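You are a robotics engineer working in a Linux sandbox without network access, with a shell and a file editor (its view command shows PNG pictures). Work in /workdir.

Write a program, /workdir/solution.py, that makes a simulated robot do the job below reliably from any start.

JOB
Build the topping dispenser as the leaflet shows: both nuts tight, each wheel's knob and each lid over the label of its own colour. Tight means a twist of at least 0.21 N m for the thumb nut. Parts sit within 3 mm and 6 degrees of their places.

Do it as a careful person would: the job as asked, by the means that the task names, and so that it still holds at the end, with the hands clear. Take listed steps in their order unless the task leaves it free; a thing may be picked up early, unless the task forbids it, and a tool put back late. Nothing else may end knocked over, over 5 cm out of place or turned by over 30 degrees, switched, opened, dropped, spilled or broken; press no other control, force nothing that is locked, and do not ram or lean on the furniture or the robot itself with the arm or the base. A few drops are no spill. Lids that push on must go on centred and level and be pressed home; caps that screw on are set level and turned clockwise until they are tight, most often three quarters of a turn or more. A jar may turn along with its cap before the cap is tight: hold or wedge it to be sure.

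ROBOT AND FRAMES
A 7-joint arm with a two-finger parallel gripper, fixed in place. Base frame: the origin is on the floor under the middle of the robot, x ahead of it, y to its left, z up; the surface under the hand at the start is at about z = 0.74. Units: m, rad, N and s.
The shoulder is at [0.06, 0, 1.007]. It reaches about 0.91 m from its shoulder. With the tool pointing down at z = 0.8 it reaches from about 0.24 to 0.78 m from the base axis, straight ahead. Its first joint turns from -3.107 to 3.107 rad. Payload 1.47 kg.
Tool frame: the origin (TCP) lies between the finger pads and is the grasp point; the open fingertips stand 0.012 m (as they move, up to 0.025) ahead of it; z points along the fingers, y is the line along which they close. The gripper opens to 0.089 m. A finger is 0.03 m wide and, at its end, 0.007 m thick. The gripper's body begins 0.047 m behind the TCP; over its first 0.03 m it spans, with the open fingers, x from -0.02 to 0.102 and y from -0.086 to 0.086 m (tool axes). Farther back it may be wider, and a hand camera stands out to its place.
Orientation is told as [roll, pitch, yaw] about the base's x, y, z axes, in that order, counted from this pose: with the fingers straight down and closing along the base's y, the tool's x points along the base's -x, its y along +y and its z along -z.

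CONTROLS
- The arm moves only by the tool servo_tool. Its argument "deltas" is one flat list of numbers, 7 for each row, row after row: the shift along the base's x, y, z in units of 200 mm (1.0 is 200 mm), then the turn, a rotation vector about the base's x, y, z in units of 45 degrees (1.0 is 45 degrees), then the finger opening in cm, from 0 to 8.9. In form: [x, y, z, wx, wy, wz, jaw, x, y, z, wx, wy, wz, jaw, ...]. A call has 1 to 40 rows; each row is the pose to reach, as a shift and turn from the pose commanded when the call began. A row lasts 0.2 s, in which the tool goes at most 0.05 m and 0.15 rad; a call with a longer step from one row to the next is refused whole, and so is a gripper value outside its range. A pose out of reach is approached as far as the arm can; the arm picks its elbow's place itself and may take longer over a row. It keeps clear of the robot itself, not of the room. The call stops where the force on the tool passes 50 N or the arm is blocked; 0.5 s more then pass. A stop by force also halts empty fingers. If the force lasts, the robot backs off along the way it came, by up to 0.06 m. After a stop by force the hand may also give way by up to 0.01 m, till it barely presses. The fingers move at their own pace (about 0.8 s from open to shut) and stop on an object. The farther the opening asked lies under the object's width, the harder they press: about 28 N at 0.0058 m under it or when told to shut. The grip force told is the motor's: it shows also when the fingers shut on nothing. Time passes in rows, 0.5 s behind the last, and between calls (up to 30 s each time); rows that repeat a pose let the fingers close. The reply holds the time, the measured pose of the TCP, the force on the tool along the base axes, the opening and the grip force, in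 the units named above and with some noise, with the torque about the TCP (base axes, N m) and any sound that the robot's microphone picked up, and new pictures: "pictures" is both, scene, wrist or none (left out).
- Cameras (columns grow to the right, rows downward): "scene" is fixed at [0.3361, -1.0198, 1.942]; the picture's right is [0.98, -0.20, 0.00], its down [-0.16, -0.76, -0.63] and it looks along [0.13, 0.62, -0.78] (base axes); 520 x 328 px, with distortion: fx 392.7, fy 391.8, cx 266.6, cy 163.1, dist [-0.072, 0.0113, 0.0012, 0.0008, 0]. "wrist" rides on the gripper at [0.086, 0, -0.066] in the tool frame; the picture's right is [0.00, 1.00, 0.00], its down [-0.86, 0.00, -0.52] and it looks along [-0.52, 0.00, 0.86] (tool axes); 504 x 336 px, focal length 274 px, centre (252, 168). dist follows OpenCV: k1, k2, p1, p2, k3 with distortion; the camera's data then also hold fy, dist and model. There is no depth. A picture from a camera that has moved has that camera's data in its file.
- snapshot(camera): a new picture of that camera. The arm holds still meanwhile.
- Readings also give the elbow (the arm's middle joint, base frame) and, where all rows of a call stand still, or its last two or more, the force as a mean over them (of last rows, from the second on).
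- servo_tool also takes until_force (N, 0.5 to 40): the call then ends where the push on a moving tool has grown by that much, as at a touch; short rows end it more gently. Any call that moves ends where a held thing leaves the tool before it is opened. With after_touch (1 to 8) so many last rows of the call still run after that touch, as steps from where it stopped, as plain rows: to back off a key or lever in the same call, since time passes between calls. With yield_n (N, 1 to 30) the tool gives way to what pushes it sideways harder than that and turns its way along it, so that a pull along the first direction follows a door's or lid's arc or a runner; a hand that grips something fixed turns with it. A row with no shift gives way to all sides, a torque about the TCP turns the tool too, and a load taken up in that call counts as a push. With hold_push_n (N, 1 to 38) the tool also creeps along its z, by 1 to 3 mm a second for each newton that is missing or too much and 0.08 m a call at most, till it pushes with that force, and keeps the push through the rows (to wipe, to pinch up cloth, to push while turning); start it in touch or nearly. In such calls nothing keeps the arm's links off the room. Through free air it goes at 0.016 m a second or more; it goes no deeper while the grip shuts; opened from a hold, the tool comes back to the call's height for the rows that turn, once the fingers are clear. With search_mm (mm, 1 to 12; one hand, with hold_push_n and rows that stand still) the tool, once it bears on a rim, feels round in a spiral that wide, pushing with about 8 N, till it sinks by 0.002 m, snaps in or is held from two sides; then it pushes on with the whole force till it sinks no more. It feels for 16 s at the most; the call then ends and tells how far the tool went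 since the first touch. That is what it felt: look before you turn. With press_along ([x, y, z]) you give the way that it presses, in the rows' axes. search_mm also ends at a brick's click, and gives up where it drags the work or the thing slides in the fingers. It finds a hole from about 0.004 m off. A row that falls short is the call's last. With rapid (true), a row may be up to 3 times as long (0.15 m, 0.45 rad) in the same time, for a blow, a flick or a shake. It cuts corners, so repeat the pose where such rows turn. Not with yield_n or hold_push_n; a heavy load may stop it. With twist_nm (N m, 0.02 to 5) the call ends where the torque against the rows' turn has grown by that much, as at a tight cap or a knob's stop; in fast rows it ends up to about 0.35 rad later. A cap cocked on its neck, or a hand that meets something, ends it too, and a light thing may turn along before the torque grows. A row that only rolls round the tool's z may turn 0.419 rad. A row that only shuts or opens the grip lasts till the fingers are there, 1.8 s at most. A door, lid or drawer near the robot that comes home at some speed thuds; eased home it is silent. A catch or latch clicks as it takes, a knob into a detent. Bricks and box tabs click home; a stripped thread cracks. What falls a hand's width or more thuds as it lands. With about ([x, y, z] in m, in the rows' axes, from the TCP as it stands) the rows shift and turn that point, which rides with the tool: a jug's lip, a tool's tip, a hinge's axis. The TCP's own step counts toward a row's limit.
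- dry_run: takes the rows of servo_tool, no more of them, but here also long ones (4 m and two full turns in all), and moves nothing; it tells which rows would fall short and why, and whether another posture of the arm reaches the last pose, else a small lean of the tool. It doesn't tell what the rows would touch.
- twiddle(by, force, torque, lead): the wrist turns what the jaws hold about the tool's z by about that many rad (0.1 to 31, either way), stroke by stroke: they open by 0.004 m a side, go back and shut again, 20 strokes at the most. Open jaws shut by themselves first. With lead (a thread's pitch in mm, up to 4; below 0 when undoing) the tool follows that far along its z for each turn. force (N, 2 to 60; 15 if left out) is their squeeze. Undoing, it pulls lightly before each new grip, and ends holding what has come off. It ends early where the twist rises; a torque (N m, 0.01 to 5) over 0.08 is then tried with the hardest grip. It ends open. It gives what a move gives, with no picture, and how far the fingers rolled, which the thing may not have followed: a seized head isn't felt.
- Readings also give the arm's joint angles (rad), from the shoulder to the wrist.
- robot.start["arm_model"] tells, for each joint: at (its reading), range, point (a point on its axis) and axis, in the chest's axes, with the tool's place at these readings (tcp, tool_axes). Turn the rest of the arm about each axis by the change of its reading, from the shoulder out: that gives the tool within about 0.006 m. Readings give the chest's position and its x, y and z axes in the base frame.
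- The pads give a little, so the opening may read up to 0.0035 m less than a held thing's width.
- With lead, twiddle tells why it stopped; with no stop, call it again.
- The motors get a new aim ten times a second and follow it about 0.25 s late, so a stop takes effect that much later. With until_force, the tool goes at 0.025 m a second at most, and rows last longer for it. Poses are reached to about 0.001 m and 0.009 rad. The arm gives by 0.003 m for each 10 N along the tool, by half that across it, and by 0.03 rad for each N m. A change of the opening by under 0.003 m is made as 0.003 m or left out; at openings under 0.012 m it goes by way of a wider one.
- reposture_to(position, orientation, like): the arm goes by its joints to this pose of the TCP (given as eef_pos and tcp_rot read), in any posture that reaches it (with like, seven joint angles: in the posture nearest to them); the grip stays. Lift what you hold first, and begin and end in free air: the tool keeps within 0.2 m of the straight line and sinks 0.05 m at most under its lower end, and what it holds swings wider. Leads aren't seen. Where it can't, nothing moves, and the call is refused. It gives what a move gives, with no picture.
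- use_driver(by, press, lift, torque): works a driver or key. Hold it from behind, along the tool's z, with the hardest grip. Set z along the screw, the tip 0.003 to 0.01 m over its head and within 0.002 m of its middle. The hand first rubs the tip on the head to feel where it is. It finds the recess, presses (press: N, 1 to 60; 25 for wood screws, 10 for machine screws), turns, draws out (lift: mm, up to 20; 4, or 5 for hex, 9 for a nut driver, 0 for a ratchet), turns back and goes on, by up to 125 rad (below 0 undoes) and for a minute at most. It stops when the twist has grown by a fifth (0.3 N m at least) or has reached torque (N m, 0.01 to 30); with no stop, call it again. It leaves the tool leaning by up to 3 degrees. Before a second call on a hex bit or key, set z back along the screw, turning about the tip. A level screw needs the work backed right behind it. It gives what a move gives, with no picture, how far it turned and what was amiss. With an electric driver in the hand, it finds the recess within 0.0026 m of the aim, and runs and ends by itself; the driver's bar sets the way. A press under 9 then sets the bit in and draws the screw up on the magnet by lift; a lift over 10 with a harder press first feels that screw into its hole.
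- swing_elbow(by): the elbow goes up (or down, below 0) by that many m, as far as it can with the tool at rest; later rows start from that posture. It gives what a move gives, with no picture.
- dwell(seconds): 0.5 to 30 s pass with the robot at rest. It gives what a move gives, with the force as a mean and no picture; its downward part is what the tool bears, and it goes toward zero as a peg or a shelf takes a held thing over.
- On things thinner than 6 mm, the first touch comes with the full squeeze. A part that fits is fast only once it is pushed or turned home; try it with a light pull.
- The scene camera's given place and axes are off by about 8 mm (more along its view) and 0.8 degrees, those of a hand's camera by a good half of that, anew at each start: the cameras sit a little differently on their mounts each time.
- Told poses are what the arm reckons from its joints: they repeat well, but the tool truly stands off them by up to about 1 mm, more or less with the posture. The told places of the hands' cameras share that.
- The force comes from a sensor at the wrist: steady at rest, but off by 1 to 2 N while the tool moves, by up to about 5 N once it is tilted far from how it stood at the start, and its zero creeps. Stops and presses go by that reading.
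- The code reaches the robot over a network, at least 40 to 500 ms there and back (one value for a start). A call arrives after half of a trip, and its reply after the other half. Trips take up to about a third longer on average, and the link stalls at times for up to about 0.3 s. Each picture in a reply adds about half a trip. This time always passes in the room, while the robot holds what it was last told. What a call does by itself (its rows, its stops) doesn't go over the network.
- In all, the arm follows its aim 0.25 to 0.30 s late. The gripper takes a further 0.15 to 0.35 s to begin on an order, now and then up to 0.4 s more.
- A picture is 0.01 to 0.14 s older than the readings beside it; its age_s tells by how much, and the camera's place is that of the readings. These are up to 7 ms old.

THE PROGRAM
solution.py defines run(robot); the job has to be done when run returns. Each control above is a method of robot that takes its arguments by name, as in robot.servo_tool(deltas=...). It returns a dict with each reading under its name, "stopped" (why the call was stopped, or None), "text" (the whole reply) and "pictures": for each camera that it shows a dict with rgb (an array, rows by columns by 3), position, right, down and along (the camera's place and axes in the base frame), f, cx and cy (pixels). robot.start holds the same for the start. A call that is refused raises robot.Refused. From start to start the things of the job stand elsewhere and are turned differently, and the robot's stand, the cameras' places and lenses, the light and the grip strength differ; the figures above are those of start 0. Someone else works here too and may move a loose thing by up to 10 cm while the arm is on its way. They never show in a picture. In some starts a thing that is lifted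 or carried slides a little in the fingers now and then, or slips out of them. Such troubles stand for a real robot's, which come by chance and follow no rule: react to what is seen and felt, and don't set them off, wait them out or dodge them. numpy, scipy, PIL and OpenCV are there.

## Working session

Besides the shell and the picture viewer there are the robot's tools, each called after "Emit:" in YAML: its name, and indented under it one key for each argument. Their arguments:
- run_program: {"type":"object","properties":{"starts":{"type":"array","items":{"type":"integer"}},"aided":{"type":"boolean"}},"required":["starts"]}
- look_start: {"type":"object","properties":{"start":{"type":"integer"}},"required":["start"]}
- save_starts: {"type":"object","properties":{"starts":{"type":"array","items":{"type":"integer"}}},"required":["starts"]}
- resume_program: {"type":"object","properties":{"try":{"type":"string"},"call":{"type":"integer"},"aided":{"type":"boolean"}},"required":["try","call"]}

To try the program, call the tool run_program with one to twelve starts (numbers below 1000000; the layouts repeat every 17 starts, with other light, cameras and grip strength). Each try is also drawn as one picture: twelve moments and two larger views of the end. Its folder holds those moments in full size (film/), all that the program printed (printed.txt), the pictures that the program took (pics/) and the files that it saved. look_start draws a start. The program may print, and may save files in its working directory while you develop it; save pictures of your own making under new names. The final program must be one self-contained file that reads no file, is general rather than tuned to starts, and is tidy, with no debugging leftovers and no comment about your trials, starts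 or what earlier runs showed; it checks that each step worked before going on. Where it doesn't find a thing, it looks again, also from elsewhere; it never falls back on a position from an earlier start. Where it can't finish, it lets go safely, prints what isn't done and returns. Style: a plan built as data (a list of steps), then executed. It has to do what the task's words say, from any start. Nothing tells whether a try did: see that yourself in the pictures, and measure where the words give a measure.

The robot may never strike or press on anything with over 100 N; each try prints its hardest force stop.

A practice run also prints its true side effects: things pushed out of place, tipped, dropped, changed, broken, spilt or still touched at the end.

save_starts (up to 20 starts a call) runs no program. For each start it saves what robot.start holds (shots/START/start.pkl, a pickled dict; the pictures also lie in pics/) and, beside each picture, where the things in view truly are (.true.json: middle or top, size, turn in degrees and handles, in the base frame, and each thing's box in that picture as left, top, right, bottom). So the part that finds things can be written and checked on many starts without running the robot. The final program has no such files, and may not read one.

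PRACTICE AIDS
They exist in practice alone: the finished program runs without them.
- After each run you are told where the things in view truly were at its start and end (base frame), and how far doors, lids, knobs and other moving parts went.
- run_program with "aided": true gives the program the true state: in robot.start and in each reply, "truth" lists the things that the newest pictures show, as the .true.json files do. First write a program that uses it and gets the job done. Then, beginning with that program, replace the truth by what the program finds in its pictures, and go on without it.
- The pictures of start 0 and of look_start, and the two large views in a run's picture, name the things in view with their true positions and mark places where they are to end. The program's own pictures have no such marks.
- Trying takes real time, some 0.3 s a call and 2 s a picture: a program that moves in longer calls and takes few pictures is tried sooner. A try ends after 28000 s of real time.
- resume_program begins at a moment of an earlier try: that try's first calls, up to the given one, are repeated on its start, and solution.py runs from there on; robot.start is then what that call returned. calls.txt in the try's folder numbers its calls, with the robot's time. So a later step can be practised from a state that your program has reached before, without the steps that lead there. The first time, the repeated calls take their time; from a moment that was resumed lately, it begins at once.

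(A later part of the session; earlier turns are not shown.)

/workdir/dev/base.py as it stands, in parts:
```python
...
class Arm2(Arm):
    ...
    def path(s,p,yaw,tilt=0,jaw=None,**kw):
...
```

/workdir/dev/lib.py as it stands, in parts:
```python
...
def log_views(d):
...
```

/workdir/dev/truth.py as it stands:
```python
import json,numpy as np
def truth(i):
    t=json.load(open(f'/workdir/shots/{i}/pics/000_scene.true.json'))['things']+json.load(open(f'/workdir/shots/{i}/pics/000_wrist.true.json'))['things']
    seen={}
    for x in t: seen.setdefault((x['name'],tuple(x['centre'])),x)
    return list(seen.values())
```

```bash
cd /workdir && cat src/70_job.py src/80_plan.py dev/wrap.py dev/trace.py dev/lib.py dev/notes.sh
```

```text
# ---------------------------------------------------------------- the job

class Job:
    def __init__(self, robot):
        self.arm, self.scene = Arm(robot), Scene()
        self.planner = Planner(self.arm, self.scene)
        self.held, self.grasp, self.in_hand = None, None, None

    # ---- moving and looking

    def go(self, goal):
        load = carry(self.in_hand, self.held.kind.shape.filling) if self.held else ()
        self.arm.move(self.planner.route(goal, self.scene.without(self.held), load))

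    def overlook(self, bearing, way, radius=0.58):
        """A picture from high up, looking round the shoulder one way or the other."""
        pose = self.arm.pose_at(bearing, radius, self.scene.table + 0.31, way * 90 * DEG, 0, -4 * DEG)
        self.go(pose @ frame(rotation=turn(12 * DEG * LEFT)))
        return self.arm.look()

    def look_at(self, point, distance, spin, nod):
        """A picture with the point in its middle. nod turns the camera toward looking straight down."""
        rotation = self.arm.pose_at(heading(point - self.arm.shoulder), 0, 0, spin * DEG)[:3, :3] @ turn(nod * DEG * LEFT)
        self.go(frame(point - rotation @ carry(self.arm.eye.mount, distance * unit(UP - 0.15 * LEFT)), rotation))
        return self.arm.look()

    def sweep(self, offset=0.0):
        middle = heading(self.scene.stand.middle - self.arm.shoulder)
        first = 1 if self.arm.polar(self.arm.pose)[3] > 0 else -1
        return [self.overlook(middle + way * (angle + offset) * DEG, way, 0.58 + 0.03 * way)
                for way in (first, -first) for angle in range(-66, 50, 22)]

    def get_ready(self):
        bearing, radius, z, *_ = self.arm.polar(self.arm.pose)
        height = self.scene.table + 0.34
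        self.arm.move(self.arm.line(self.arm.pose, shifted(self.arm.pose, (height - z) * UP)))
        self.arm.unwind(self.arm.pose_at(bearing, radius, height, 90 * DEG))

    def find_stand(self):
        ahead = self.arm.polar(self.arm.pose)[0]
        for way, angle in itertools.product((1, -1), (-15, -40, 10, -65, 35, -90, 60)):
            self.scene.things = []
            view = self.overlook(ahead + way * angle * DEG, way, 0.5)
            for stand in self.scene.sightings(self.scene.chart_of([view], view.pose[:3, 3], 0.8), STAND)[:1]:
                stand.mounted, self.scene.stand, self.scene.things = True, stand, [stand]
                angles = (150, 20), (80, 0), (10, 20), (-40, -10), (-90, 25), (-150, 0)
                if self.scene.calibrate([self.look_at(stand.middle, 0.27, *each) for each in angles]) > 0.7:
                    return
        raise Trouble("the stand is not to be seen")

    def find_parts(self):
        views = []
        for offset in (0, 11):
            views += self.sweep(offset)
            self.scene.take_stock(views)
            if not self.scene.missing():
                return
        raise Trouble(f"not found: {', '.join(self.scene.missing())}")

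    # ---- taking and parking

    def pick(self, thing, grasp):
        self.arm.jaw = grasp.width + PLAY
        self.go(backed_off(thing.pose @ grasp.tool))
        doubt = spread(2, 1, 1, 2) if thing.kind is BRIDGE else spread(2, 0, 0, 3 * (thing.kind is not NUT))
        pose, share = self.scene.fit(thing, [self.arm.look()], doubt, reaches=(6, 4, 3, 2, 2))
        if share < 0.35:
            raise Trouble(f"the {thing.kind.name} is not where it was")
        thing.pose, tool = pose, pose @ grasp.tool
        sunk = thing.points[:, 2].max() - tool[2, 3] + 0.033
        self.arm.move(self.arm.line(self.arm.pose, backed_off(tool, sunk)))
        if self.arm.feel_to(tool, 6) > 2.5 * MM:
            raise Trouble(f"the fingers met something over the {thing.kind.name}")
        self.arm.set_jaw(grasp.width - 10 * MM)
        if abs(self.arm.opening - grasp.width + 1.5 * MM) > 3.5 * MM:
            raise Trouble(f"the fingers did not get the {thing.kind.name}")
        self.held, self.grasp, self.in_hand = thing, grasp, inverse(self.arm.pose) @ thing.pose
        self.arm.move(self.arm.line(self.arm.pose, backed_off(self.arm.pose), 0.025))

    def let_go(self):
        self.held.pose, self.held = self.arm.pose @ self.in_hand, None
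        self.arm.set_jaw(self.grasp.width + PLAY)
        self.arm.move(self.arm.line(self.arm.pose, backed_off(self.arm.pose), 0.025))

    def check_grip(self, view):
        """Measures how the part sits in the fingers."""
        pose, share = refine(self.held.kind.shape, view.tool @ self.in_hand, [view], (), spread(2, 2, 2, 2), (10, 7, 5, 3, 2, 2))
        self.held.pose, self.in_hand = pose, inverse(view.tool) @ pose

    def park(self, thing, onward, future=()):
        """Moves a thing to a place where the hand can take it as it must."""
        plan = self.planner.parking(thing, onward, future)
        if not plan:
            raise Trouble(f"there is no way to take the {thing.kind.name}")
        grasp, place = plan
        self.pick(thing, grasp)
        self.go(backed_off(place @ inverse(self.in_hand), 0.03))
        self.check_grip(self.arm.look())
        tool = place @ inverse(self.in_hand)
        self.arm.move(self.arm.line(self.arm.pose, shifted(tool, 7 * MM * UP)))
        self.arm.feel_to(shifted(tool, -1.5 * MM * UP), 3)
        self.let_go()

    def fetch(self, seat):
        """Takes a part for the seat in hand, in a grasp that it can be mounted with."""
        for _ in range(4):
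            choices = [thing for thing in self.scene.loose() if seat.takes(thing)]
            onward = self.planner.seating_costs(seat, self.scene.without(*choices))
            thing = min(choices, key=lambda each: (self.planner.best_grasp(each, onward)[0], self.planner.best_grasp(each)[0]))
            cost, grasp = self.planner.best_grasp(thing, onward)
            if np.isfinite(cost):
                return self.pick(thing, grasp)
            self.park(thing, onward)
        raise Trouble(f"there is no way to take the {seat.kind.name}")

    def bring_forward(self, seats):
        """Parks those parts elsewhere that the growing dispenser would cut off from the hand."""
        for thing in self.scene.loose():
            last = max(i for i, seat in enumerate(seats) if seat.takes(thing))
            future = [Thing(seat.kind, seat.pose(self.scene.stand)) for seat in seats[:last]]
            fixed = self.scene.without(*self.scene.loose()) + future
            if not np.isfinite(self.planner.costs(thing.kind, thing.pose, fixed).min()):
                self.park(thing, self.planner.seating_costs(seats[last], fixed), future)

    # ---- mounting

    def check_dispenser(self, view):
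        """Where the stand is, as this view shows it with all that is mounted on it."""
        built, back, pivot = self.scene.built(), inverse(view.pose), view.tool[:3, 3]
        step, share, _ = fit_edges([(view, thing.kind.shape, self.scene.in_front_of(thing)) for thing in built],
                                   lambda x: [back @ nudged(thing.pose, x, pivot) for thing in built], spread(1, 0, 0, 0.2))
        return nudged(frame(), step, pivot)

    def mount(self, seat):
        self.fetch(seat)
        thing, kind = self.held, seat.kind
        places = seat.releases(self.scene.stand)
        tools = places @ inverse(self.in_hand)
        turning = np.abs(self.arm.links(tools)[3] - self.arm.polar(self.arm.pose)[3])
        place = places[np.argmin(self.planner.strain(tools, self.grasp.width, self.scene.without(thing)) + 0.02 * turning)]
        self.go(shifted(place, (kind.entry + 25) * MM * UP) @ inverse(self.in_hand))
        view = self.arm.look()
        self.check_grip(view)
        place = self.check_dispenser(view) @ place
        tool = place @ inverse(self.in_hand)
        self.arm.settle(shifted(tool, (kind.entry + 4) * MM * UP))
        self.arm.feel_to(shifted(tool, (0 if kind.drop else -4) * MM * UP), 4)
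        if kind is NUT:
            self.tighten()
        elif kind.push:
            self.arm.rest(4, hold_push_n=kind.push)
        self.let_go()
        thing.mounted = True
        thing.pose, share = self.scene.fit(thing, [self.arm.look()], spread(2, 3, 2, 2), reaches=(6, 4, 3, 2, 2))

    def tighten(self):
        for _ in range(3):
            reply = self.arm.note(self.arm.robot.twiddle(by=20.0, force=15.0, torque=0.3, lead=1.25))
            if "twist" in reply["text"]:
                break


BASE_SEATS = [Seat(TRAY, STAND, 0, 14), Seat(GRATE, TRAY, 0, 17)]
UPPER_SEATS = [
    Seat(BRIDGE, STAND, 0, 100),
    *(Seat(NUT, STAND, x, 108) for x in POSTS),
    *(Seat(CHUTE, BRIDGE, x, 86) for x in STATIONS),
    *(Seat(WHEEL, CHUTE, x, 114.6, y=MIDLINE - 9) for x in STATIONS),
    *(Seat(HOPPER, CHUTE, x, 138) for x in STATIONS),
    *(Seat(LID, HOPPER, x, 229) for x in STATIONS),
]


def mounting(seats):
    return [(f"mount the {seat.kind.name} at {seat.x} mm along the stand", Job.mount, seat) for seat in seats]


PLAN = [
    ("raise the arm", Job.get_ready),
    ("find the stand and read its labels", Job.find_stand),
    ("find the parts", Job.find_parts),
    *mounting(BASE_SEATS),
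    ("bring forward the parts behind the stand", Job.bring_forward, UPPER_SEATS),
    *mounting(UPPER_SEATS),
]


def run(robot):
    job = Job(robot)
    for title, action, *arguments in PLAN:
        action(job, *arguments)


# ================= dev only
import pickle, time, traceback
np.set_printoptions(precision=3, suppress=True, linewidth=200)
LOG = []
def show(p): return f'({p[0,3]*1000:.1f},{p[1,3]*1000:.1f},{p[2,3]*1000:.1f}) yaw {heading(p[:,0])/DEG:.1f} tilt {min(tilt(p),np.pi-tilt(p))/DEG:.1f}'
def _pack(r):
    r = dict(r)
    r['pictures'] = {k: {**p, 'rgb': cv2.imencode('.png', p['rgb'])[1]} for k, p in (r.get('pictures') or {}).items()}
    return r
class Rec:
    def __init__(s, robot):
        s.r = robot; s.start = robot.start; s.Refused = robot.Refused; s.n = 0; s.t0 = time.time(); s.npic = 0
        LOG.append(dict(n=0, name='start', kw={}, reply=_pack(robot.start), t=0, dt=0))
    def __getattr__(s, name):
        def call(**kw):
            t = time.time(); s.n += 1
            r = getattr(s.r, name)(**kw)
            LOG.append(dict(n=s.n, name=name, kw=kw, reply=_pack(r), t=t - s.t0, dt=time.time() - t))
            return r
        return call
def save_log(): pickle.dump(LOG, open('log.pkl', 'wb'))
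_run = run
def run(robot):
    global REC
    REC = Rec(robot); del LOG[1:]
    try: _run(REC)
    except Exception: traceback.print_exc(file=__import__('sys').stdout)
    finally:
        save_log()
        print('calls', REC.n, 'wall', round(time.time() - REC.t0), 'in calls', round(sum(l['dt'] for l in LOG)), 'in pictures', round(sum(l['dt'] for l in LOG if l['name'] == 'snapshot')), sum(l['name'] == 'snapshot' for l in LOG))


# ---- dev tracing
import functools
NOTE = open('note.txt', 'w')
def note(*a):
    print(f'[{REC.n}]', *a, file=NOTE, flush=True)
def delta(a, b):
    d = inverse(a) @ b
    return f'{np.round(d[:3,3]*1000,1)} {np.round(turn_vector(d)/DEG,1)}'
def hook(cls, name, after=None, before=None):
    if not hasattr(cls, name): return
    f = getattr(cls, name)
    @functools.wraps(f)
    def g(self, *a, **k):
        st = before(self, *a, **k) if before else None
        r = f(self, *a, **k)
        if after: after(self, r, st, *a, **k)
        return r
    setattr(cls, name, g)
    for i, p in enumerate(PLAN):
        if p[1] is f: PLAN[i] = (p[0], g, *p[2:])
def extra(reply):
    skip = ('time_s', 'eef_pos', 'tcp_rot', 'joint angles', 'elbow', 'chest', 'gripper_force')
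    return ' | '.join(l for l in reply['text'].split('\n') if not l.startswith(skip))
KINDS = {k.name: k for k in PARTS + (STAND, LEAFLET)}
SHAPES = {id(k.shape): n for n, k in KINDS.items()}
_init = Trouble.__init__
def _t(self, *a): _init(self, *a); note('TROUBLE', *a)
Trouble.__init__ = _t
hook(View, '__init__', lambda s, r, st, *a: setattr(s, 'n', REC.n))
def rec_fit(view, things, tag): LOG.append(dict(name='fit', n=view.n, dt=0, tag=tag, error=view.eye.error, items=[(t.kind.name, p) for t, p in things]))
def _fit(s, r, st, thing, views, *a, **k):
    if len(views) <= 2 and len(a) < 2:
        note('  fit', thing.kind.name, delta(thing.pose, r[0]), round(r[1], 2), '| in stand', show(inverse(s.stand.pose) @ r[0]) if s.stand else '')
        rec_fit(views[-1], [(thing, r[0])], 'fit')
hook(Scene, 'fit', _fit)
hook(Scene, 'calibrate', lambda s, r, st, v: note('cal', round(r, 2), delta(frame(), v[0].eye.error), show(s.stand.pose)))
hook(Scene, 'take_stock', lambda s, r, st, *v: note('stock missing', s.missing(), 'leaflet' * any(t.kind is LEAFLET for t in s.things)))
hook(Job, 'check_grip', lambda s, r, st, v: (note('  grip', delta(st, s.in_hand), r), rec_fit(v, [(s.held, s.held.pose)], 'grip')), lambda s, v: s.in_hand)
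hook(Job, 'check_dispenser', lambda s, r, st, v, *a: (note('  disp', delta(v.tool, r @ v.tool)), rec_fit(v, [(t, r @ t.pose) for t in s.scene.built()], 'disp')))
hook(Job, 'pick', lambda s, r, st, t, g: note('  picked', s.arm.opening, s.arm.force, s.arm.reply['joint angles']), lambda s, t, g: note(' pick', t.kind.name, show(t.pose), 'cost', round(g.cost, 2), 'w', g.width, 'polar', s.arm.polar(t.pose @ g.tool)))
hook(Job, 'park', None, lambda s, t, *a: note(' PARK', t.kind.name))
def save_state(s):
    sc = s.scene
    LOG.append(dict(name='state', n=REC.n, dt=0, mount=s.arm.eye.mount, error=s.arm.eye.error, things=[(t.kind.name, t.pose, t.station, t.mounted) for t in sc.things],
                    attrs={k: getattr(sc, k) for k in ('table', 'grey', 'wood', 'labels')}, bare=np.packbits(sc.bare), chart=(sc.chart.low, sc.chart.size), jaw=s.arm.jaw))
    save_log()
hook(Job, 'mount', None, lambda s, seat: (note('MOUNT', seat.kind.name, seat.x, 't', s.arm.reply['time_s']), save_state(s)))
hook(Arm, 'settle', lambda s, r, st, g: note('  settle', REC.n - st, delta(g, s.pose)), lambda s, g: REC.n)
hook(Arm, 'feel_to', lambda s, r, st, g, f: note('  feel short', round(r * 1000, 1), delta(g, s.pose), extra(s.reply)))
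hook(Arm, 'rest', lambda s, r, st, *a, **k: 'hold_push_n' in k and note('  push', k, delta(st, s.pose), extra(s.reply)), lambda s, *a, **k: s.pose)
hook(Arm, 'note', lambda s, r, st, reply: (LOG[-1]['name'] == 'twiddle' or 'sound' in reply['text'] or 'reach' in reply['text']) and note('  !!', LOG[-1]['name'], reply['time_s'], reply['eef_pos'], extra(reply)))
import sys,glob,pickle,time,json,re
sys.path.insert(0,'/workdir/dev')
for _f in sorted(glob.glob('/workdir/src/*.py')): exec(compile(open(_f).read(),_f,'exec'))
from PIL import Image
from sheet import sheet
from truth import truth
np.set_printoptions(precision=3,suppress=True,linewidth=200)
def draw(v,items,sc=3,crop=True,others=()):
    im=cv2.resize(v.rgb,None,fx=sc,fy=sc,interpolation=cv2.INTER_CUBIC); pts=[]
    for shape,pose in items:
        t=Trace(v,shape,inverse(v.pose)@pose,others,2)
        if not len(t.pixels): continue
        off,cl=t.nearest_edges(1.2)
        for p,o,c in zip(t.pixels,off,cl):
            q=((p+.5)*sc-.5); cv2.circle(im,tuple((q*16).astype(int)),18,(0,255,0) if abs(o)<.8 and c>.3 else (255,0,0),-1,cv2.LINE_AA,4)
        pts.append(t.pixels)
    im=Image.fromarray(im)
    if crop and pts:
        P=np.vstack(pts); c=(P.min(0)+P.max(0))/2*sc; h=max(np.ptp(P,axis=0))*sc*.62
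        im=im.crop((c[0]-h,c[1]-h,c[0]+h,c[1]+h))
    return im.resize((400,400),Image.BICUBIC) if crop else im
def show(p): return f'({p[0,3]*1000:.1f},{p[1,3]*1000:.1f},{p[2,3]*1000:.1f}) yaw {heading(p[:,0])/DEG:.1f} tilt {np.arccos(np.clip(abs(p[2,2]),0,1))/DEG:.1f}'
def load_log(d):
    L=pickle.load(open(f'/workdir/runs/{d}/log.pkl','rb'))
    for l in L:
        for p in l.get('reply',{}).get('pictures',{}).values(): p['rgb']=cv2.imdecode(p['rgb'],1)
    return L
def log_views(d):
    L=load_log(d); s=L[0]['reply']
    tool=frame(s['eef_pos'],Rotation.from_euler('xyz',s['tcp_rot']).as_matrix()@FINGERS_DOWN)
    eye=Eye(inverse(tool)@camera_pose(s['pictures']['wrist'])); op=s['opening']; V=[]
    for l in L[1:]:
        if 'reply' not in l: continue
        op=l['reply'].get('opening',op)
        if 'wrist' in l['reply']['pictures']:
            v=View(l['reply']['pictures']['wrist'],eye,op); v.n=l['n']; v.truth=l['reply'].get('truth'); V.append(v)
    return L,eye,V
def plot(scene,size=480,extra=()):
    c=scene.chart; im=np.dstack([scene.bare*60+170]*3).astype(np.uint8); im=cv2.resize(im,None,fx=2,fy=2)
    for t in list(scene.things)+list(extra):
        col={None:(0,0,0),-80:(150,0,220),0:(255,120,0),80:(0,160,0)}[t.station]
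        if t.kind is HOPPER: col=(0,100,255)
        for ce,h in t.kind.shape.boxes:
            P=carry(t.pose,ce+h*np.array(list(itertools.product((-1,1),repeat=3))))
            if t.kind is LEAFLET: P=P[1::2]
            cv2.polylines(im,[cv2.convexHull(((P[:,:2]-c.low)/c.CELL*2).astype(np.int32))],True,col,2)
    im=np.ascontiguousarray(im.transpose(1,0,2)[::-1,::-1]); k=size/max(im.shape); im=cv2.resize(im,None,fx=k,fy=k,interpolation=cv2.INTER_AREA)
    out=Image.new('RGB',(size,size)); out.paste(Image.fromarray(im)); return out
def against_truth(scene,TT):
    out=[]
    for t in TT:
        k=[k for k in PARTS+(STAND,) if t['name'].endswith(k.name)]
        if not k: continue
        k=k[0]; c=[x for x in scene.things if x.kind is k]
        if not c: out.append('NO '+t['name']); continue
        x=min(c,key=lambda x:length(x.middle-t['centre'])); e=length(x.middle-t['centre'])*1000; a=wrap((heading(x.pose[:,0])-t['yaw']*DEG)*k.symmetry)/k.symmetry/DEG
        col={None:'',-80:'purple',0:'orange',80:'green'}[x.station]
        if e>2.2 or (abs(a)>2 and k is not NUT) or not t['name'].startswith(col): out.append(f"{t['name']} {e:.1f}mm {a:.0f}deg {col}")
    return out
#!/bin/bash
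sed -E 's/ \| joints allow a turn[^]]*\]//; s/the force on the tool changed by as much as was asked.*/TOUCH/; s/contact_force/F/; s/ \| torque: \[[^]]*\]//; s/  +/ /g' /workdir/runs/$1/note.txt | cut -c1-${2:-230}
```

View /workdir/start0/pics/000_scene.png

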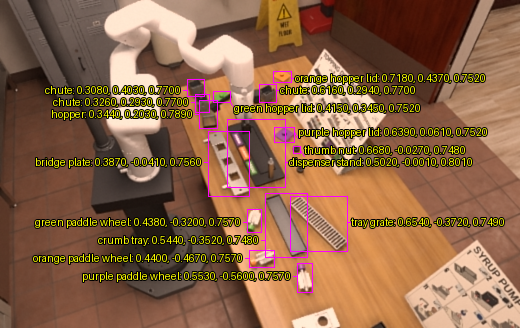

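```bash
cd /workdir && dev/notes.sh 009_start15 260 | sed -n 1,200p
```

```text
[16] cal 0.87 [2.6 1.2 1.5] [-0.3 -0.1 0.2] (476.0,23.7,740.8) yaw -100.1 tilt 0.0
[41] stock missing [] leaflet
[41] MOUNT crumb tray 0 t 85.9
[41] pick crumb tray (382.5,-278.2,740.8) yaw 77.4 tilt 0.0 cost 0.0 w 0.058 polar [-0.712 0.426 0.768 1.078 0. 0. ]
[43] fit crumb tray [ 0.1 0. -0. ] [-0. 0. 0.] 0.8 | in stand (313.5,-39.4,-0.0) yaw 177.5 tilt 0.0
[45] feel short -0.6 [0.1 0.9 0.5] [-0.1 -0.1 -0.1] F: [0.8, 0.1, 0.3] | opening: 0.0669
[47] picked 0.0581 [ 0.8 -0.1 -1.3] [1.194, -0.171, -1.906, 2.381, -0.248, 0.716, 1.26]
[49] grip [ 0. 0.5 -0.4] [ 0. -0.2 0.1] None
[49] disp [-0.4 0.2 -0. ] [ 0. -0. -0.]
[52] settle 3 [-0.8 0.2 0.7] [ 0.4 -0.1 -0.2]
[53] feel short 3.9 [ 0. -0. -3.9] [-0.2 -0.1 -0.1] F: [0.8, -0.4, 0.4] | opening: 0.0581 | stopped in row 3: TOUCH
[54] push {'hold_push_n': 8} [-0.1 -0.3 0. ] [ 0.1 -0.1 0.1] F: [0.4, 0.4, 5.5] | mean force: [-1.51, 0.55, 6.95] | opening: 0.0581
[57] fit crumb tray [-0.2 -0.2 -0.5] [-0. 0. 0.] 0.85 | in stand (-0.3,8.3,13.5) yaw -180.0 tilt 0.1
[57] MOUNT grate 0 t 127.8
[57] pick grate (474.3,-320.8,740.8) yaw 87.7 tilt 0.0 cost 0.0 w 0.051000000000000004 polar [-0.659 0.524 0.773 0.951 -0. -0. ]
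[59] fit grate [-0.1 -0.3 0. ] [-0. -0. 0.1] 0.82 | in stand (339.6,58.8,0.0) yaw -172.1 tilt 0.0
[61] feel short 0.6 [ 0.4 0.1 -0.6] [-0. 0.1 0.4] F: [1.0, 0.1, 0.2] | opening: 0.0605
[63] picked 0.0508 [ 0.3 -0.2 -1.3] [0.281, 0.607, -1.061, 1.955, 0.648, 0.967, 0.52]
[66] grip [ 0.6 0.2 -0.2] [-0. -0.2 -0. ] None
[66] disp [ 0.4 -0.3 0. ] [-0. -0. 0.1]
[69] settle 3 [ 0.2 -1. -0.2] [-0.3 -0.1 0.2]
[70] feel short 0.6 [-0. 1. -0.6] [ 0.3 -0. 0.3] F: [0.5, 0.1, -1.1] | opening: 0.0508
[73] fit grate [-0.3 -0.6 -4.2] [-0.2 0.1 -0.1] 0.83 | in stand (-0.7,7.9,18.4) yaw -0.4 tilt 0.4
[73] MOUNT bridge plate 0 t 157.9
[73] pick bridge plate (348.2,77.0,753.3) yaw 78.2 tilt 0.3 cost 0.0 w 0.058 polar [ 0.261 0.298 0.775 -1.105 0.001 0.006]
[75] fit bridge plate [ 0.6 0.6 -0.5] [-0.1 0. 0. ] 0.82 | in stand (-30.7,-135.8,11.9) yaw 178.3 tilt 0.3
[77] feel short -0.5 [-0.1 0.3 0.5] [-0.2 -0.1 0.4] F: [0.9, -0.2, 0.1] | opening: 0.0671
[79] picked 0.0581 [ 0.7 0. -3.2] [0.881, -0.475, -0.668, 2.796, -0.415, 0.771, -0.784]
[81] grip [ 0.6 -0.2 0.1] [ 0.1 -0.2 0.1] None
[81] disp [ 0.2 -0.1 -0. ] [-0. 0. -0.]
[84] settle 3 [-0.3 0.2 -0.5] [-0.4 -0.1 -0.2]
[85] feel short 4.1 [-0.2 0.4 -4. ] [0.3 0.1 0.4] F: [1.0, -0.2, -3.0] | opening: 0.0581 | stopped in row 7: TOUCH
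[86] push {'hold_push_n': 8} [0.2 0.4 0. ] [-0.1 -0.1 -0.2] F: [-1.1, -1.9, 5.2] | mean force: [-1.9, -1.31, 5.09] | opening: 0.0581
[89] fit bridge plate [-0.4 0.2 -0.5] [-0. 0.4 -0. ] 0.83 | in stand (0.2,8.4,99.6) yaw 179.8 tilt 0.3
[89] MOUNT thumb nut -148 t 183.6
[89] pick thumb nut (588.1,-225.3,740.8) yaw 0.0 tilt 0.0 cost 0.0 w 0.03 polar [-0.404 0.574 0.77 0.12 -0. -0. ]
[91] fit thumb nut [ 0.4 0.2 -0. ] [0. 0. 0.] 0.63 | in stand (225.3,154.2,0.0) yaw 100.1 tilt 0.0
[93] feel short 0.2 [-0.2 -0.6 -0.2] [-0.1 -0.1 -0.2] F: [1.0, 0.1, 0.3] | opening: 0.0387
[95] picked 0.0297 [ 1. 0.1 -0.2] [0.356, 0.723, -0.942, 1.724, 0.672, 1.052, -0.304]
[97] grip [-0.4 0.7 -0.9] [-0.8 -1.3 0. ] None
[97] disp [-0.2 0.4 0. ] [ 0. 0. -0.1]
[100] settle 3 [-0.2 0.2 -0.7] [-0.1 -0.1 0.2]
[101] feel short 10.3 [ -0.6 -0.2 -10.3] [-0.1 -0.1 0.2] F: [0.7, 0.5, 0.8] | opening: 0.0297 | stopped in row 5: TOUCH
[102] !! twiddle 272.7 [0.5108, 0.1684, 0.8813] F: [0.3, -0.3, 0.3] | mean force: [0.61, -0.38, 0.14] | opening: 0.0451 | fingers rolled: 19.024 | strokes: 7
[103] !! twiddle 334.2 [0.5108, 0.1682, 0.878] F: [0.9, -0.4, 0.1] | mean force: [0.95, -0.28, -0.07] | opening: 0.0444 | fingers rolled: 15.359 | strokes: 6
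[104] !! twiddle 369.0 [0.5108, 0.168, 0.8777] F: [0.7, 0.3, -0.1] | mean force: [0.92, 0.23, -0.13] | opening: 0.0444 | fingers rolled: 3.176 | strokes: 4 | stopped: the twist at the wrist rose to the torque asked for
[107] fit thumb nut [-0.3 0.2 -1. ] [ 0.1 -0.2 0. ] 0.72 | in stand (-147.6,7.5,105.1) yaw 144.1 tilt 0.5
[107] MOUNT thumb nut 148 t 372.7
[107] pick thumb nut (663.6,-263.7,740.8) yaw 0.0 tilt 0.0 cost 0.0 w 0.03 polar [-0.412 0.659 0.77 -0.15 0. -0. ]
[109] fit thumb nut [ 0. -0.2 -0. ] [-0. 0. -0.] 0.63 | in stand (250.5,234.9,-0.0) yaw 100.1 tilt 0.0
[111] feel short -0.3 [0. 0.1 0.3] [ 0. 0. -0.1] F: [0.9, 0.1, 0.2] | opening: 0.0392
[113] picked 0.0299 [1.1 0.2 0. ] [-0.307, 0.789, -0.159, 1.272, 0.126, 1.093, -0.209]
[115] grip [-1. 0.1 -1. ] [-0.5 -1.4 -0. ] None
[115] disp [ 0.1 -0.3 -0. ] [ 0. 0. -0.]
[118] settle 3 [-0.4 -0.6 0.1] [ 0.1 0.1 -0.2]
[119] feel short 15.7 [ -0.6 -0.5 -15.7] [ 0.1 0.1 -0.1] F: [0.9, -0.3, -0.2] | opening: 0.0299 | stopped in row 4: TOUCH
[120] !! twiddle 460.8 [0.4584, -0.1233, 0.8884] F: [0.9, -0.2, 0.3] | mean force: [0.87, -0.14, 0.2] | opening: 0.0449 | fingers rolled: 18.5 | strokes: 7
[121] !! twiddle 526.4 [0.4586, -0.1231, 0.8863] F: [1.2, -0.2, 0.1] | mean force: [1.38, -0.15, 0.04] | opening: 0.0449 | fingers rolled: 15.708 | strokes: 6
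[122] !! twiddle 590.7 [0.4586, -0.122, 0.8892] F: [0.4, -0.4, 1.0] | mean force: [1.22, 1.48, 1.87] | opening: 0.0 | fingers rolled: 6.318 | strokes: 5 | stopped: the grip shut on nothing
[125] fit thumb nut [-0.3 -1.1 0.4] [0.1 0. 0. ] 0.32 | in stand (148.2,6.2,118.4) yaw 93.6 tilt 1.7
[125] MOUNT chute -80 t 594.8
[125] pick chute (360.3,304.9,740.8) yaw 48.7 tilt 0.0 cost 0.0 w 0.058 polar [ 0.793 0.428 0.796 -0.056 -0. 0. ]
[127] fit chute [ 0.5 0.3 -0. ] [-0. 0. 0.] 0.84 | in stand (-257.2,-163.0,0.0) yaw 148.7 tilt 0.0
[129] feel short 0.3 [ 1.1 -0.2 -0.3] [-0.1 0. -0.1] F: [0.8, 0.1, 0.1] | opening: 0.0669
[131] picked 0.0581 [ 1.5 -0.5 -0.4] [0.384, 0.012, 0.408, 2.34, 0.002, 0.792, -0.061]
[133] grip [-0.1 0.3 -0.3] [0.2 0.3 0.2] None
[133] disp [-0.3 0.1 -0. ] [-0. 0. 0.]
[136] settle 3 [-0.3 0.4 0.3] [-0.2 0.1 0. ]
[137] feel short 3.9 [ 0.2 0.3 -3.9] [-0.1 0.1 0. ] F: [1.4, -0.3, 0.5] | opening: 0.0581 | stopped in row 6: TOUCH
[138] push {'hold_push_n': 12} [0.2 1. 0.1] [-0. 0.1 0.1] F: [-4.4, -1.5, 12.9] | mean force: [-1.7, -1.08, 10.2] | opening: 0.0581
[141] fit chute [-0.2 0.3 -0.2] [0.2 0.3 0.2] 0.88 | in stand (-80.0,9.3,85.5) yaw -179.9 tilt 0.2
[141] MOUNT chute 0 t 623.6
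[141] pick chute (439.0,508.8,740.8) yaw 47.9 tilt 0.0 cost 0.0 w 0.058 polar [0.931 0.634 0.796 0.095 0. 0. ]
[143] fit chute [ 0.4 -0. -0. ] [-0. -0. 0.] 0.83 | in stand (-471.5,-120.9,0.0) yaw 148.0 tilt 0.0
[145] feel short 0.4 [-0.1 -0.1 -0.4] [0.1 0.1 0.3] F: [1.0, -0.2, 0.4] | opening: 0.0675
[147] picked 0.0581 [ 0.8 -0.1 0. ] [0.745, 0.667, 0.253, 1.412, -0.175, 1.082, 0.199]
[149] grip [-0.3 0.3 -1.4] [-0.3 1.3 -0. ] None
[149] disp [ 0. -0.3 -0. ] [ 0. -0. 0.]
[152] settle 3 [ 0.1 0.3 -0.1] [0.2 0.1 0.1]
[153] feel short 9.2 [ 0.4 -0.2 -9.1] [-0.2 -0. 0. ] F: [1.0, -0.2, 0.7] | opening: 0.0581 | stopped in row 7: TOUCH
[154] push {'hold_push_n': 12} [0.7 1. 0.6] [-0.3 -0.2 0.1] F: [-3.4, -1.2, 14.0] | mean force: [-1.48, -0.43, 9.95] | opening: 0.0581
[157] fit chute [-0.7 0.1 -4.7] [ 0.5 -0.1 0. ] 0.91 | in stand (0.0,9.0,85.8) yaw 179.9 tilt 0.1
[157] MOUNT chute 80 t 654.7
[157] pick chute (582.0,225.7,740.8) yaw 3.6 tilt 0.0 cost 0.0 w 0.052000000000000005 polar [ 0.408 0.569 0.799 -1.225 -0. -0. ]
[159] fit chute [ 0.2 0.1 -0. ] [-0. 0. -0.2] 0.83 | in stand (-217.5,69.2,0.0) yaw 103.5 tilt 0.0
[161] feel short -0.6 [-0.3 -0.1 0.6] [-0. 0.1 0. ] F: [1.1, 0.1, 0.2] | opening: 0.0612
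[163] picked 0.0519 [ 1.2 0.2 -0.4] [0.262, 0.431, 0.171, 1.765, -0.093, 0.956, -1.161]
[165] grip [-0.5 -0.1 0.1] [-0.1 0.2 0. ] None
[165] disp [-0.1 -0.1 -0. ] [-0. -0. 0.]
[168] settle 3 [-0.4 -1.1 0.5] [0.1 0. 0.1]
[169] feel short 3.7 [-0.2 0.1 -3.7] [0.1 0. 0.1] F: [0.5, -0.3, 0.6] | opening: 0.0519 | stopped in row 6: TOUCH
[170] push {'hold_push_n': 12} [1. 0. 0.] [-0. 0.2 0.1] F: [-4.4, 1.0, 10.9] | mean force: [-3.8, 0.55, 10.25] | opening: 0.0519
[173] fit chute [-0.2 -0.7 -0.5] [-0.4 -0.1 0.2] 0.87 | in stand (79.7,8.3,85.2) yaw 0.0 tilt 0.1
[173] MOUNT paddle wheel -80 t 684.1
[173] pick paddle wheel (302.4,-199.2,740.8) yaw -24.3 tilt 0.0 cost 0.0 w 0.026000000000000002 polar [-0.804 0.326 0.775 -1.951 -0. 0. ]
[175] fit paddle wheel [0.3 0.8 0. ] [ 0. -0. -0.2] 0.73 | in stand (249.2,-131.6,0.0) yaw 75.5 tilt 0.0
[177] feel short 0.1 [ 0.7 -0.2 -0.1] [-0. -0.1 -0.1] F: [0.8, 0.0, 0.6] | opening: 0.0352
[179] picked 0.0268 [ 1. -0.2 -0.3] [-0.112, -0.363, -0.719, 2.709, -0.358, 0.742, -1.674]
[181] grip [0.2 0.4 0.7] [ 0.5 -1.1 -0.1] None
[181] disp [0.2 0.3 0. ] [ 0. 0. -0.1]
[184] settle 3 [-0.1 0.5 -0.3] [-0.1 -0.1 0.2]
[185] feel short 4.9 [ 0.7 -0.1 -4.9] [ 0.1 0. -0.3] F: [1.0, 0.3, 0.8] | opening: 0.0268 | stopped in row 8: TOUCH
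[186] push {'hold_push_n': 6} [ 0.5 -0.3 0.1] [-0.1 0.3 0.1] F: [0.3, -1.1, 5.3] | mean force: [0.23, -0.55, 4.47] | opening: 0.0268
[189] fit paddle wheel [-0. 0. -0.9] [-0.2 1.8 -0.1] 0.64 | in stand (-80.3,0.6,114.6) yaw 0.2 tilt 1.8
[189] MOUNT paddle wheel 0 t 713.5
[189] pick paddle wheel (311.0,-462.3,740.8) yaw -58.8 tilt 0.0 cost 0.0 w 0.026000000000000002 polar [-1.147 0.53 0.775 -1.692 0. 0. ]
[191] fit paddle wheel [-0.3 0.2 0. ] [-0. 0. 0.5] 0.65 | in stand (507.1,-77.6,0.0) yaw 41.8 tilt 0.0
[193] feel short -1.3 [0.3 0.1 1.3] [ 0.3 -0. -0.3] F: [1.0, 0.2, 0.1] | opening: 0.0356
[195] picked 0.0268 [ 0.4 0.1 -0.2] [-0.719, 0.379, -0.464, 1.97, 0.229, 0.843, -1.866]
[197] grip [0.1 0.6 0.9] [ 0.4 -1.1 0.1] None
[197] disp [0.2 0.7 0. ] [ 0. -0. -0.2]
[200] settle 3 [-0.4 -0.1 0.2] [ 0.3 0.1 -0.1]
[201] feel short 4.7 [ 0.5 -0.4 -4.7] [-0.2 0.3 -0. ] F: [0.5, 0.4, 1.2] | opening: 0.0268 | stopped in row 8: TOUCH
[202] push {'hold_push_n': 6} [ 0.7 -0.2 0. ] [ 0.3 -0.1 -0.1] F: [0.2, 0.7, 5.5] | mean force: [0.16, 0.4, 4.63] | opening: 0.0268
[205] fit paddle wheel [ 0.7 -0.3 -1.2] [-0.6 0.6 0.4] 0.6 | in stand (0.5,0.3,114.3) yaw 0.7 tilt 0.8
[205] MOUNT paddle wheel 80 t 745.8
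[205] pick paddle wheel (258.1,-323.9,740.8) yaw 83.8 tilt 0.0 cost 0.0 w 0.026000000000000002 polar [-0.946 0.405 0.775 2.304 -0. 0. ]
[208] fit paddle wheel [ 0.1 0. -0. ] [ 0. -0. -0.1] 0.67 | in stand (380.2,-153.9,0.0) yaw -176.2 tilt 0.0
[210] feel short -0.1 [ 0.4 -0.3 0.1] [ 0.2 -0.2 0.1] F: [1.0, 0.2, 0.2] | opening: 0.0352
[212] picked 0.0268 [ 0.7 -0.2 0.3] [-0.752, -0.021, -0.195, 2.45, -0.002, 0.712, 2.306]
[213] TROUBLE a move ended early: stopped in row 7: the held thing left the tool; the commanded pose is now the measured one
```

```bash
cd /workdir && ls runs/009_start15 runs/009_start15/film && tail -n 30 runs/009_start15/printed.txt | cut -c1-300
```

```text
runs/009_start15:
calls.txt
film
film.png
log.pkl
note.txt
pics
printed.txt
solution.py

runs/009_start15/film:
00_0s.png
01_19s.png
02_48s.png
03_70s.png
04_103s.png
05_132s.png
06_155s.png
07_195s.png
08_334s.png
09_461s.png
10_658s.png
11_763s.png
Traceback (most recent call last):
  File "solution.py", line 1293, in run
    try: _run(REC)
         ~~~~^^^^^
  File "solution.py", line 1265, in run
    action(job, *arguments)
    ~~~~~~^^^^^^^^^^^^^^^^^
  File "solution.py", line 1314, in g
    r = f(self, *a, **k)
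  File "solution.py", line 1215, in mount
    self.go(shifted(place, (kind.entry + 25) * MM * UP) @ inverse(self.in_hand))
    ~~~~~~~^^^^^^^^^^^^^^^^^^^^^^^^^^^^^^^^^^^^^^^^^^^^^^^^^^^^^^^^^^^^^^^^^^^^^
  File "solution.py", line 1087, in go
    self.arm.move(self.planner.route(goal, self.scene.without(self.held), load))
    ~~~~~~~~~~~~~^^^^^^^^^^^^^^^^^^^^^^^^^^^^^^^^^^^^^^^^^^^^^^^^^^^^^^^^^^^^^^^
  File "solution.py", line 752, in move
    raise Trouble(f"a move ended early: {stopped}")
<run_path>.Trouble: a move ended early: stopped in row 7: the held thing left the tool; the commanded pose is now the measured one
calls 213 wall 672 in calls 658 in pictures 0 0
```

```bash
cd /workdir && cat dev/sheet.py && cat > dev/pics.py <<'E'
import sys; sys.path.insert(0,'/workdir/dev')
from lib import *
d=sys.argv[1]; ns=[int(a) for a in sys.argv[3:]]
L,eye,V=log_views(d)
ims=[]
for v in V:
    if v.n in ns:
        im=cv2.resize(v.rgb,None,fx=1.4,fy=1.4,interpolation=cv2.INTER_CUBIC); cv2.putText(im,str(v.n),(5,25),0,.8,(255,255,0),2); ims.append(im)
while len(ims)%2: ims.append(ims[0]*0)
Image.fromarray(np.vstack([np.hstack(ims[i:i+2]) for i in range(0,len(ims),2)])).save(sys.argv[2])
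E
python dev/pics.py 009_start15 v/n15.png 97 107 115 125 133 173; dev/notes.sh 009_start0 260 | grep -A14 "MOUNT thumb"
```

```text
import sys,pickle,glob,re,numpy as np,cv2
from PIL import Image,ImageDraw
def load(f): return pickle.load(open(f,'rb'))['pictures']['wrist']
def sheet(ims,out,cols=3,names=None):
    w,h=ims[0].size; W=Image.new('RGB',(w*cols,h*((len(ims)+cols-1)//cols)))
    for k,im in enumerate(ims):
        if names: ImageDraw.Draw(im).text((3,3),names[k],fill=(255,0,0),font_size=16)
        W.paste(im,(w*(k%cols),h*(k//cols)))
    W.save(out)
if __name__=='__main__':
    out,cols,sc,crop=sys.argv[1],int(sys.argv[2]),float(sys.argv[3]),int(sys.argv[4]); fs=sys.argv[5:]
    ims=[]
    for f in fs:
        im=Image.fromarray(load(f)['rgb']) if f.endswith('pkl') else Image.open(f)
        if crop: im=im.crop((252-crop,max(0,140-crop),252+crop,max(0,140-crop)+2*crop))
        ims.append(im.resize((int(im.width*sc),int(im.height*sc)),Image.BICUBIC))
    sheet(ims,out,cols,[f.split('/')[-1][:-4] for f in fs])
[96] MOUNT thumb nut -148 t 178.9
[96] pick thumb nut (656.4,-132.4,739.9) yaw 0.0 tilt 0.0 cost 0.0 w 0.03 polar [-0.219 0.611 0.77 0.043 -0. -0. ]
[98] fit thumb nut [-0.1 0.4 -0. ] [-0. -0. 0.] 0.67 | in stand (156.6,128.6,-0.0) yaw 79.8 tilt 0.0
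[100] feel short -0.3 [ 0.5 -0. 0.3] [ 0. -0. -0.] F: [-0.2, 0.2, -0.1] | opening: 0.0387
[102] picked 0.03 [-0.5 0.1 -0.4] [0.023, 0.627, -0.304, 1.573, 0.213, 0.977, -0.086]
[104] grip [-0.8 0.2 -0.8] [-0.5 -1.5 -0. ] None
[104] disp [-0.4 0.5 0. ] [0. 0. 0.]
[107] settle 3 [-0.6 -0.2 -0.4] [ 0.1 0.1 -0.1]
[108] feel short 14.6 [ -0.6 -0.3 -14.6] [ 0.1 0.1 -0.1] F: [0.0, 0.3, -0.2] | opening: 0.03 | stopped in row 4: TOUCH
[109] !! twiddle 263.1 [0.4841, 0.1465, 0.8874] F: [0.1, 0.0, 0.2] | mean force: [0.05, 0.06, -0.04] | opening: 0.0447 | fingers rolled: 18.5 | strokes: 7
[110] !! twiddle 325.6 [0.4841, 0.1461, 0.8848] F: [-0.1, 0.4, -0.2] | mean force: [-0.01, 0.3, -0.19] | opening: 0.0445 | fingers rolled: 15.708 | strokes: 6
[111] !! twiddle 361.6 [0.4843, 0.1461, 0.8844] F: [0.1, 0.3, -0.3] | mean force: [0.02, 0.3, -0.25] | opening: 0.0445 | fingers rolled: 5.411 | strokes: 4 | stopped: the twist at the wrist rose to the torque asked for
[114] fit thumb nut [-0.5 0.1 0.4] [ 0. -0. 0.] 0.31 | in stand (-149.9,7.1,114.9) yaw 18.7 tilt 2.2
[114] MOUNT thumb nut 148 t 364.9
[114] pick thumb nut (667.7,-27.6,739.9) yaw 0.0 tilt 0.0 cost 0.0 w 0.03 polar [-0.045 0.608 0.77 -0.045 0. 0. ]
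[116] fit thumb nut [ 0.4 0.6 -0. ] [-0. 0. -0.] 0.65 | in stand (55.3,158.7,-0.0) yaw 79.8 tilt 0.0
[118] feel short -0.8 [-0.3 0. 0.8] [ 0.1 -0. -0.2] F: [0.3, 0.3, -0.1] | opening: 0.0393
[120] picked 0.0295 [ 0. 0.1 -0.5] [-0.082, 0.597, 0.049, 1.588, -0.038, 0.958, -0.023]
[122] grip [-0.7 0.1 -0.8] [-0.1 -1.8 -0. ] None
[122] disp [ 0.8 -0.1 -0. ] [ 0. -0. 0.]
[125] settle 3 [ 0.6 -0.3 -0.1] [-0. 0.1 0. ]
[126] feel short 15.1 [ -0.8 -0.1 -15.1] [-0. 0.1 0. ] F: [0.2, 0.2, -0.4] | opening: 0.0293 | stopped in row 4: TOUCH
[127] !! twiddle 447.2 [0.5369, -0.145, 0.8868] F: [0.2, 0.4, -0.3] | mean force: [0.34, 0.41, -0.34] | opening: 0.0445 | fingers rolled: 18.5 | strokes: 7
[128] !! twiddle 509.0 [0.5377, -0.1453, 0.8845] F: [0.3, 0.2, -0.2] | mean force: [0.55, 0.12, -0.42] | opening: 0.0445 | fingers rolled: 15.708 | strokes: 6
[129] !! twiddle 554.0 [0.5381, -0.1451, 0.8829] F: [0.3, 0.0, -0.4] | mean force: [0.3, 0.23, -0.31] | opening: 0.0445 | fingers rolled: 6.336 | strokes: 5 | stopped: the twist at the wrist rose to the torque asked for
[132] fit thumb nut [ 1.6 -0.6 -2.5] [-0. 0.2 -0. ] 0.5 | in stand (148.5,9.2,111.1) yaw 57.0 tilt 1.3
[132] MOUNT chute -80 t 557.3
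[132] pick chute (616.2,294.4,739.9) yaw 115.7 tilt 0.0 cost 0.0 w 0.052000000000000005 polar [0.487 0.629 0.798 0.039 0. 0. ]
```

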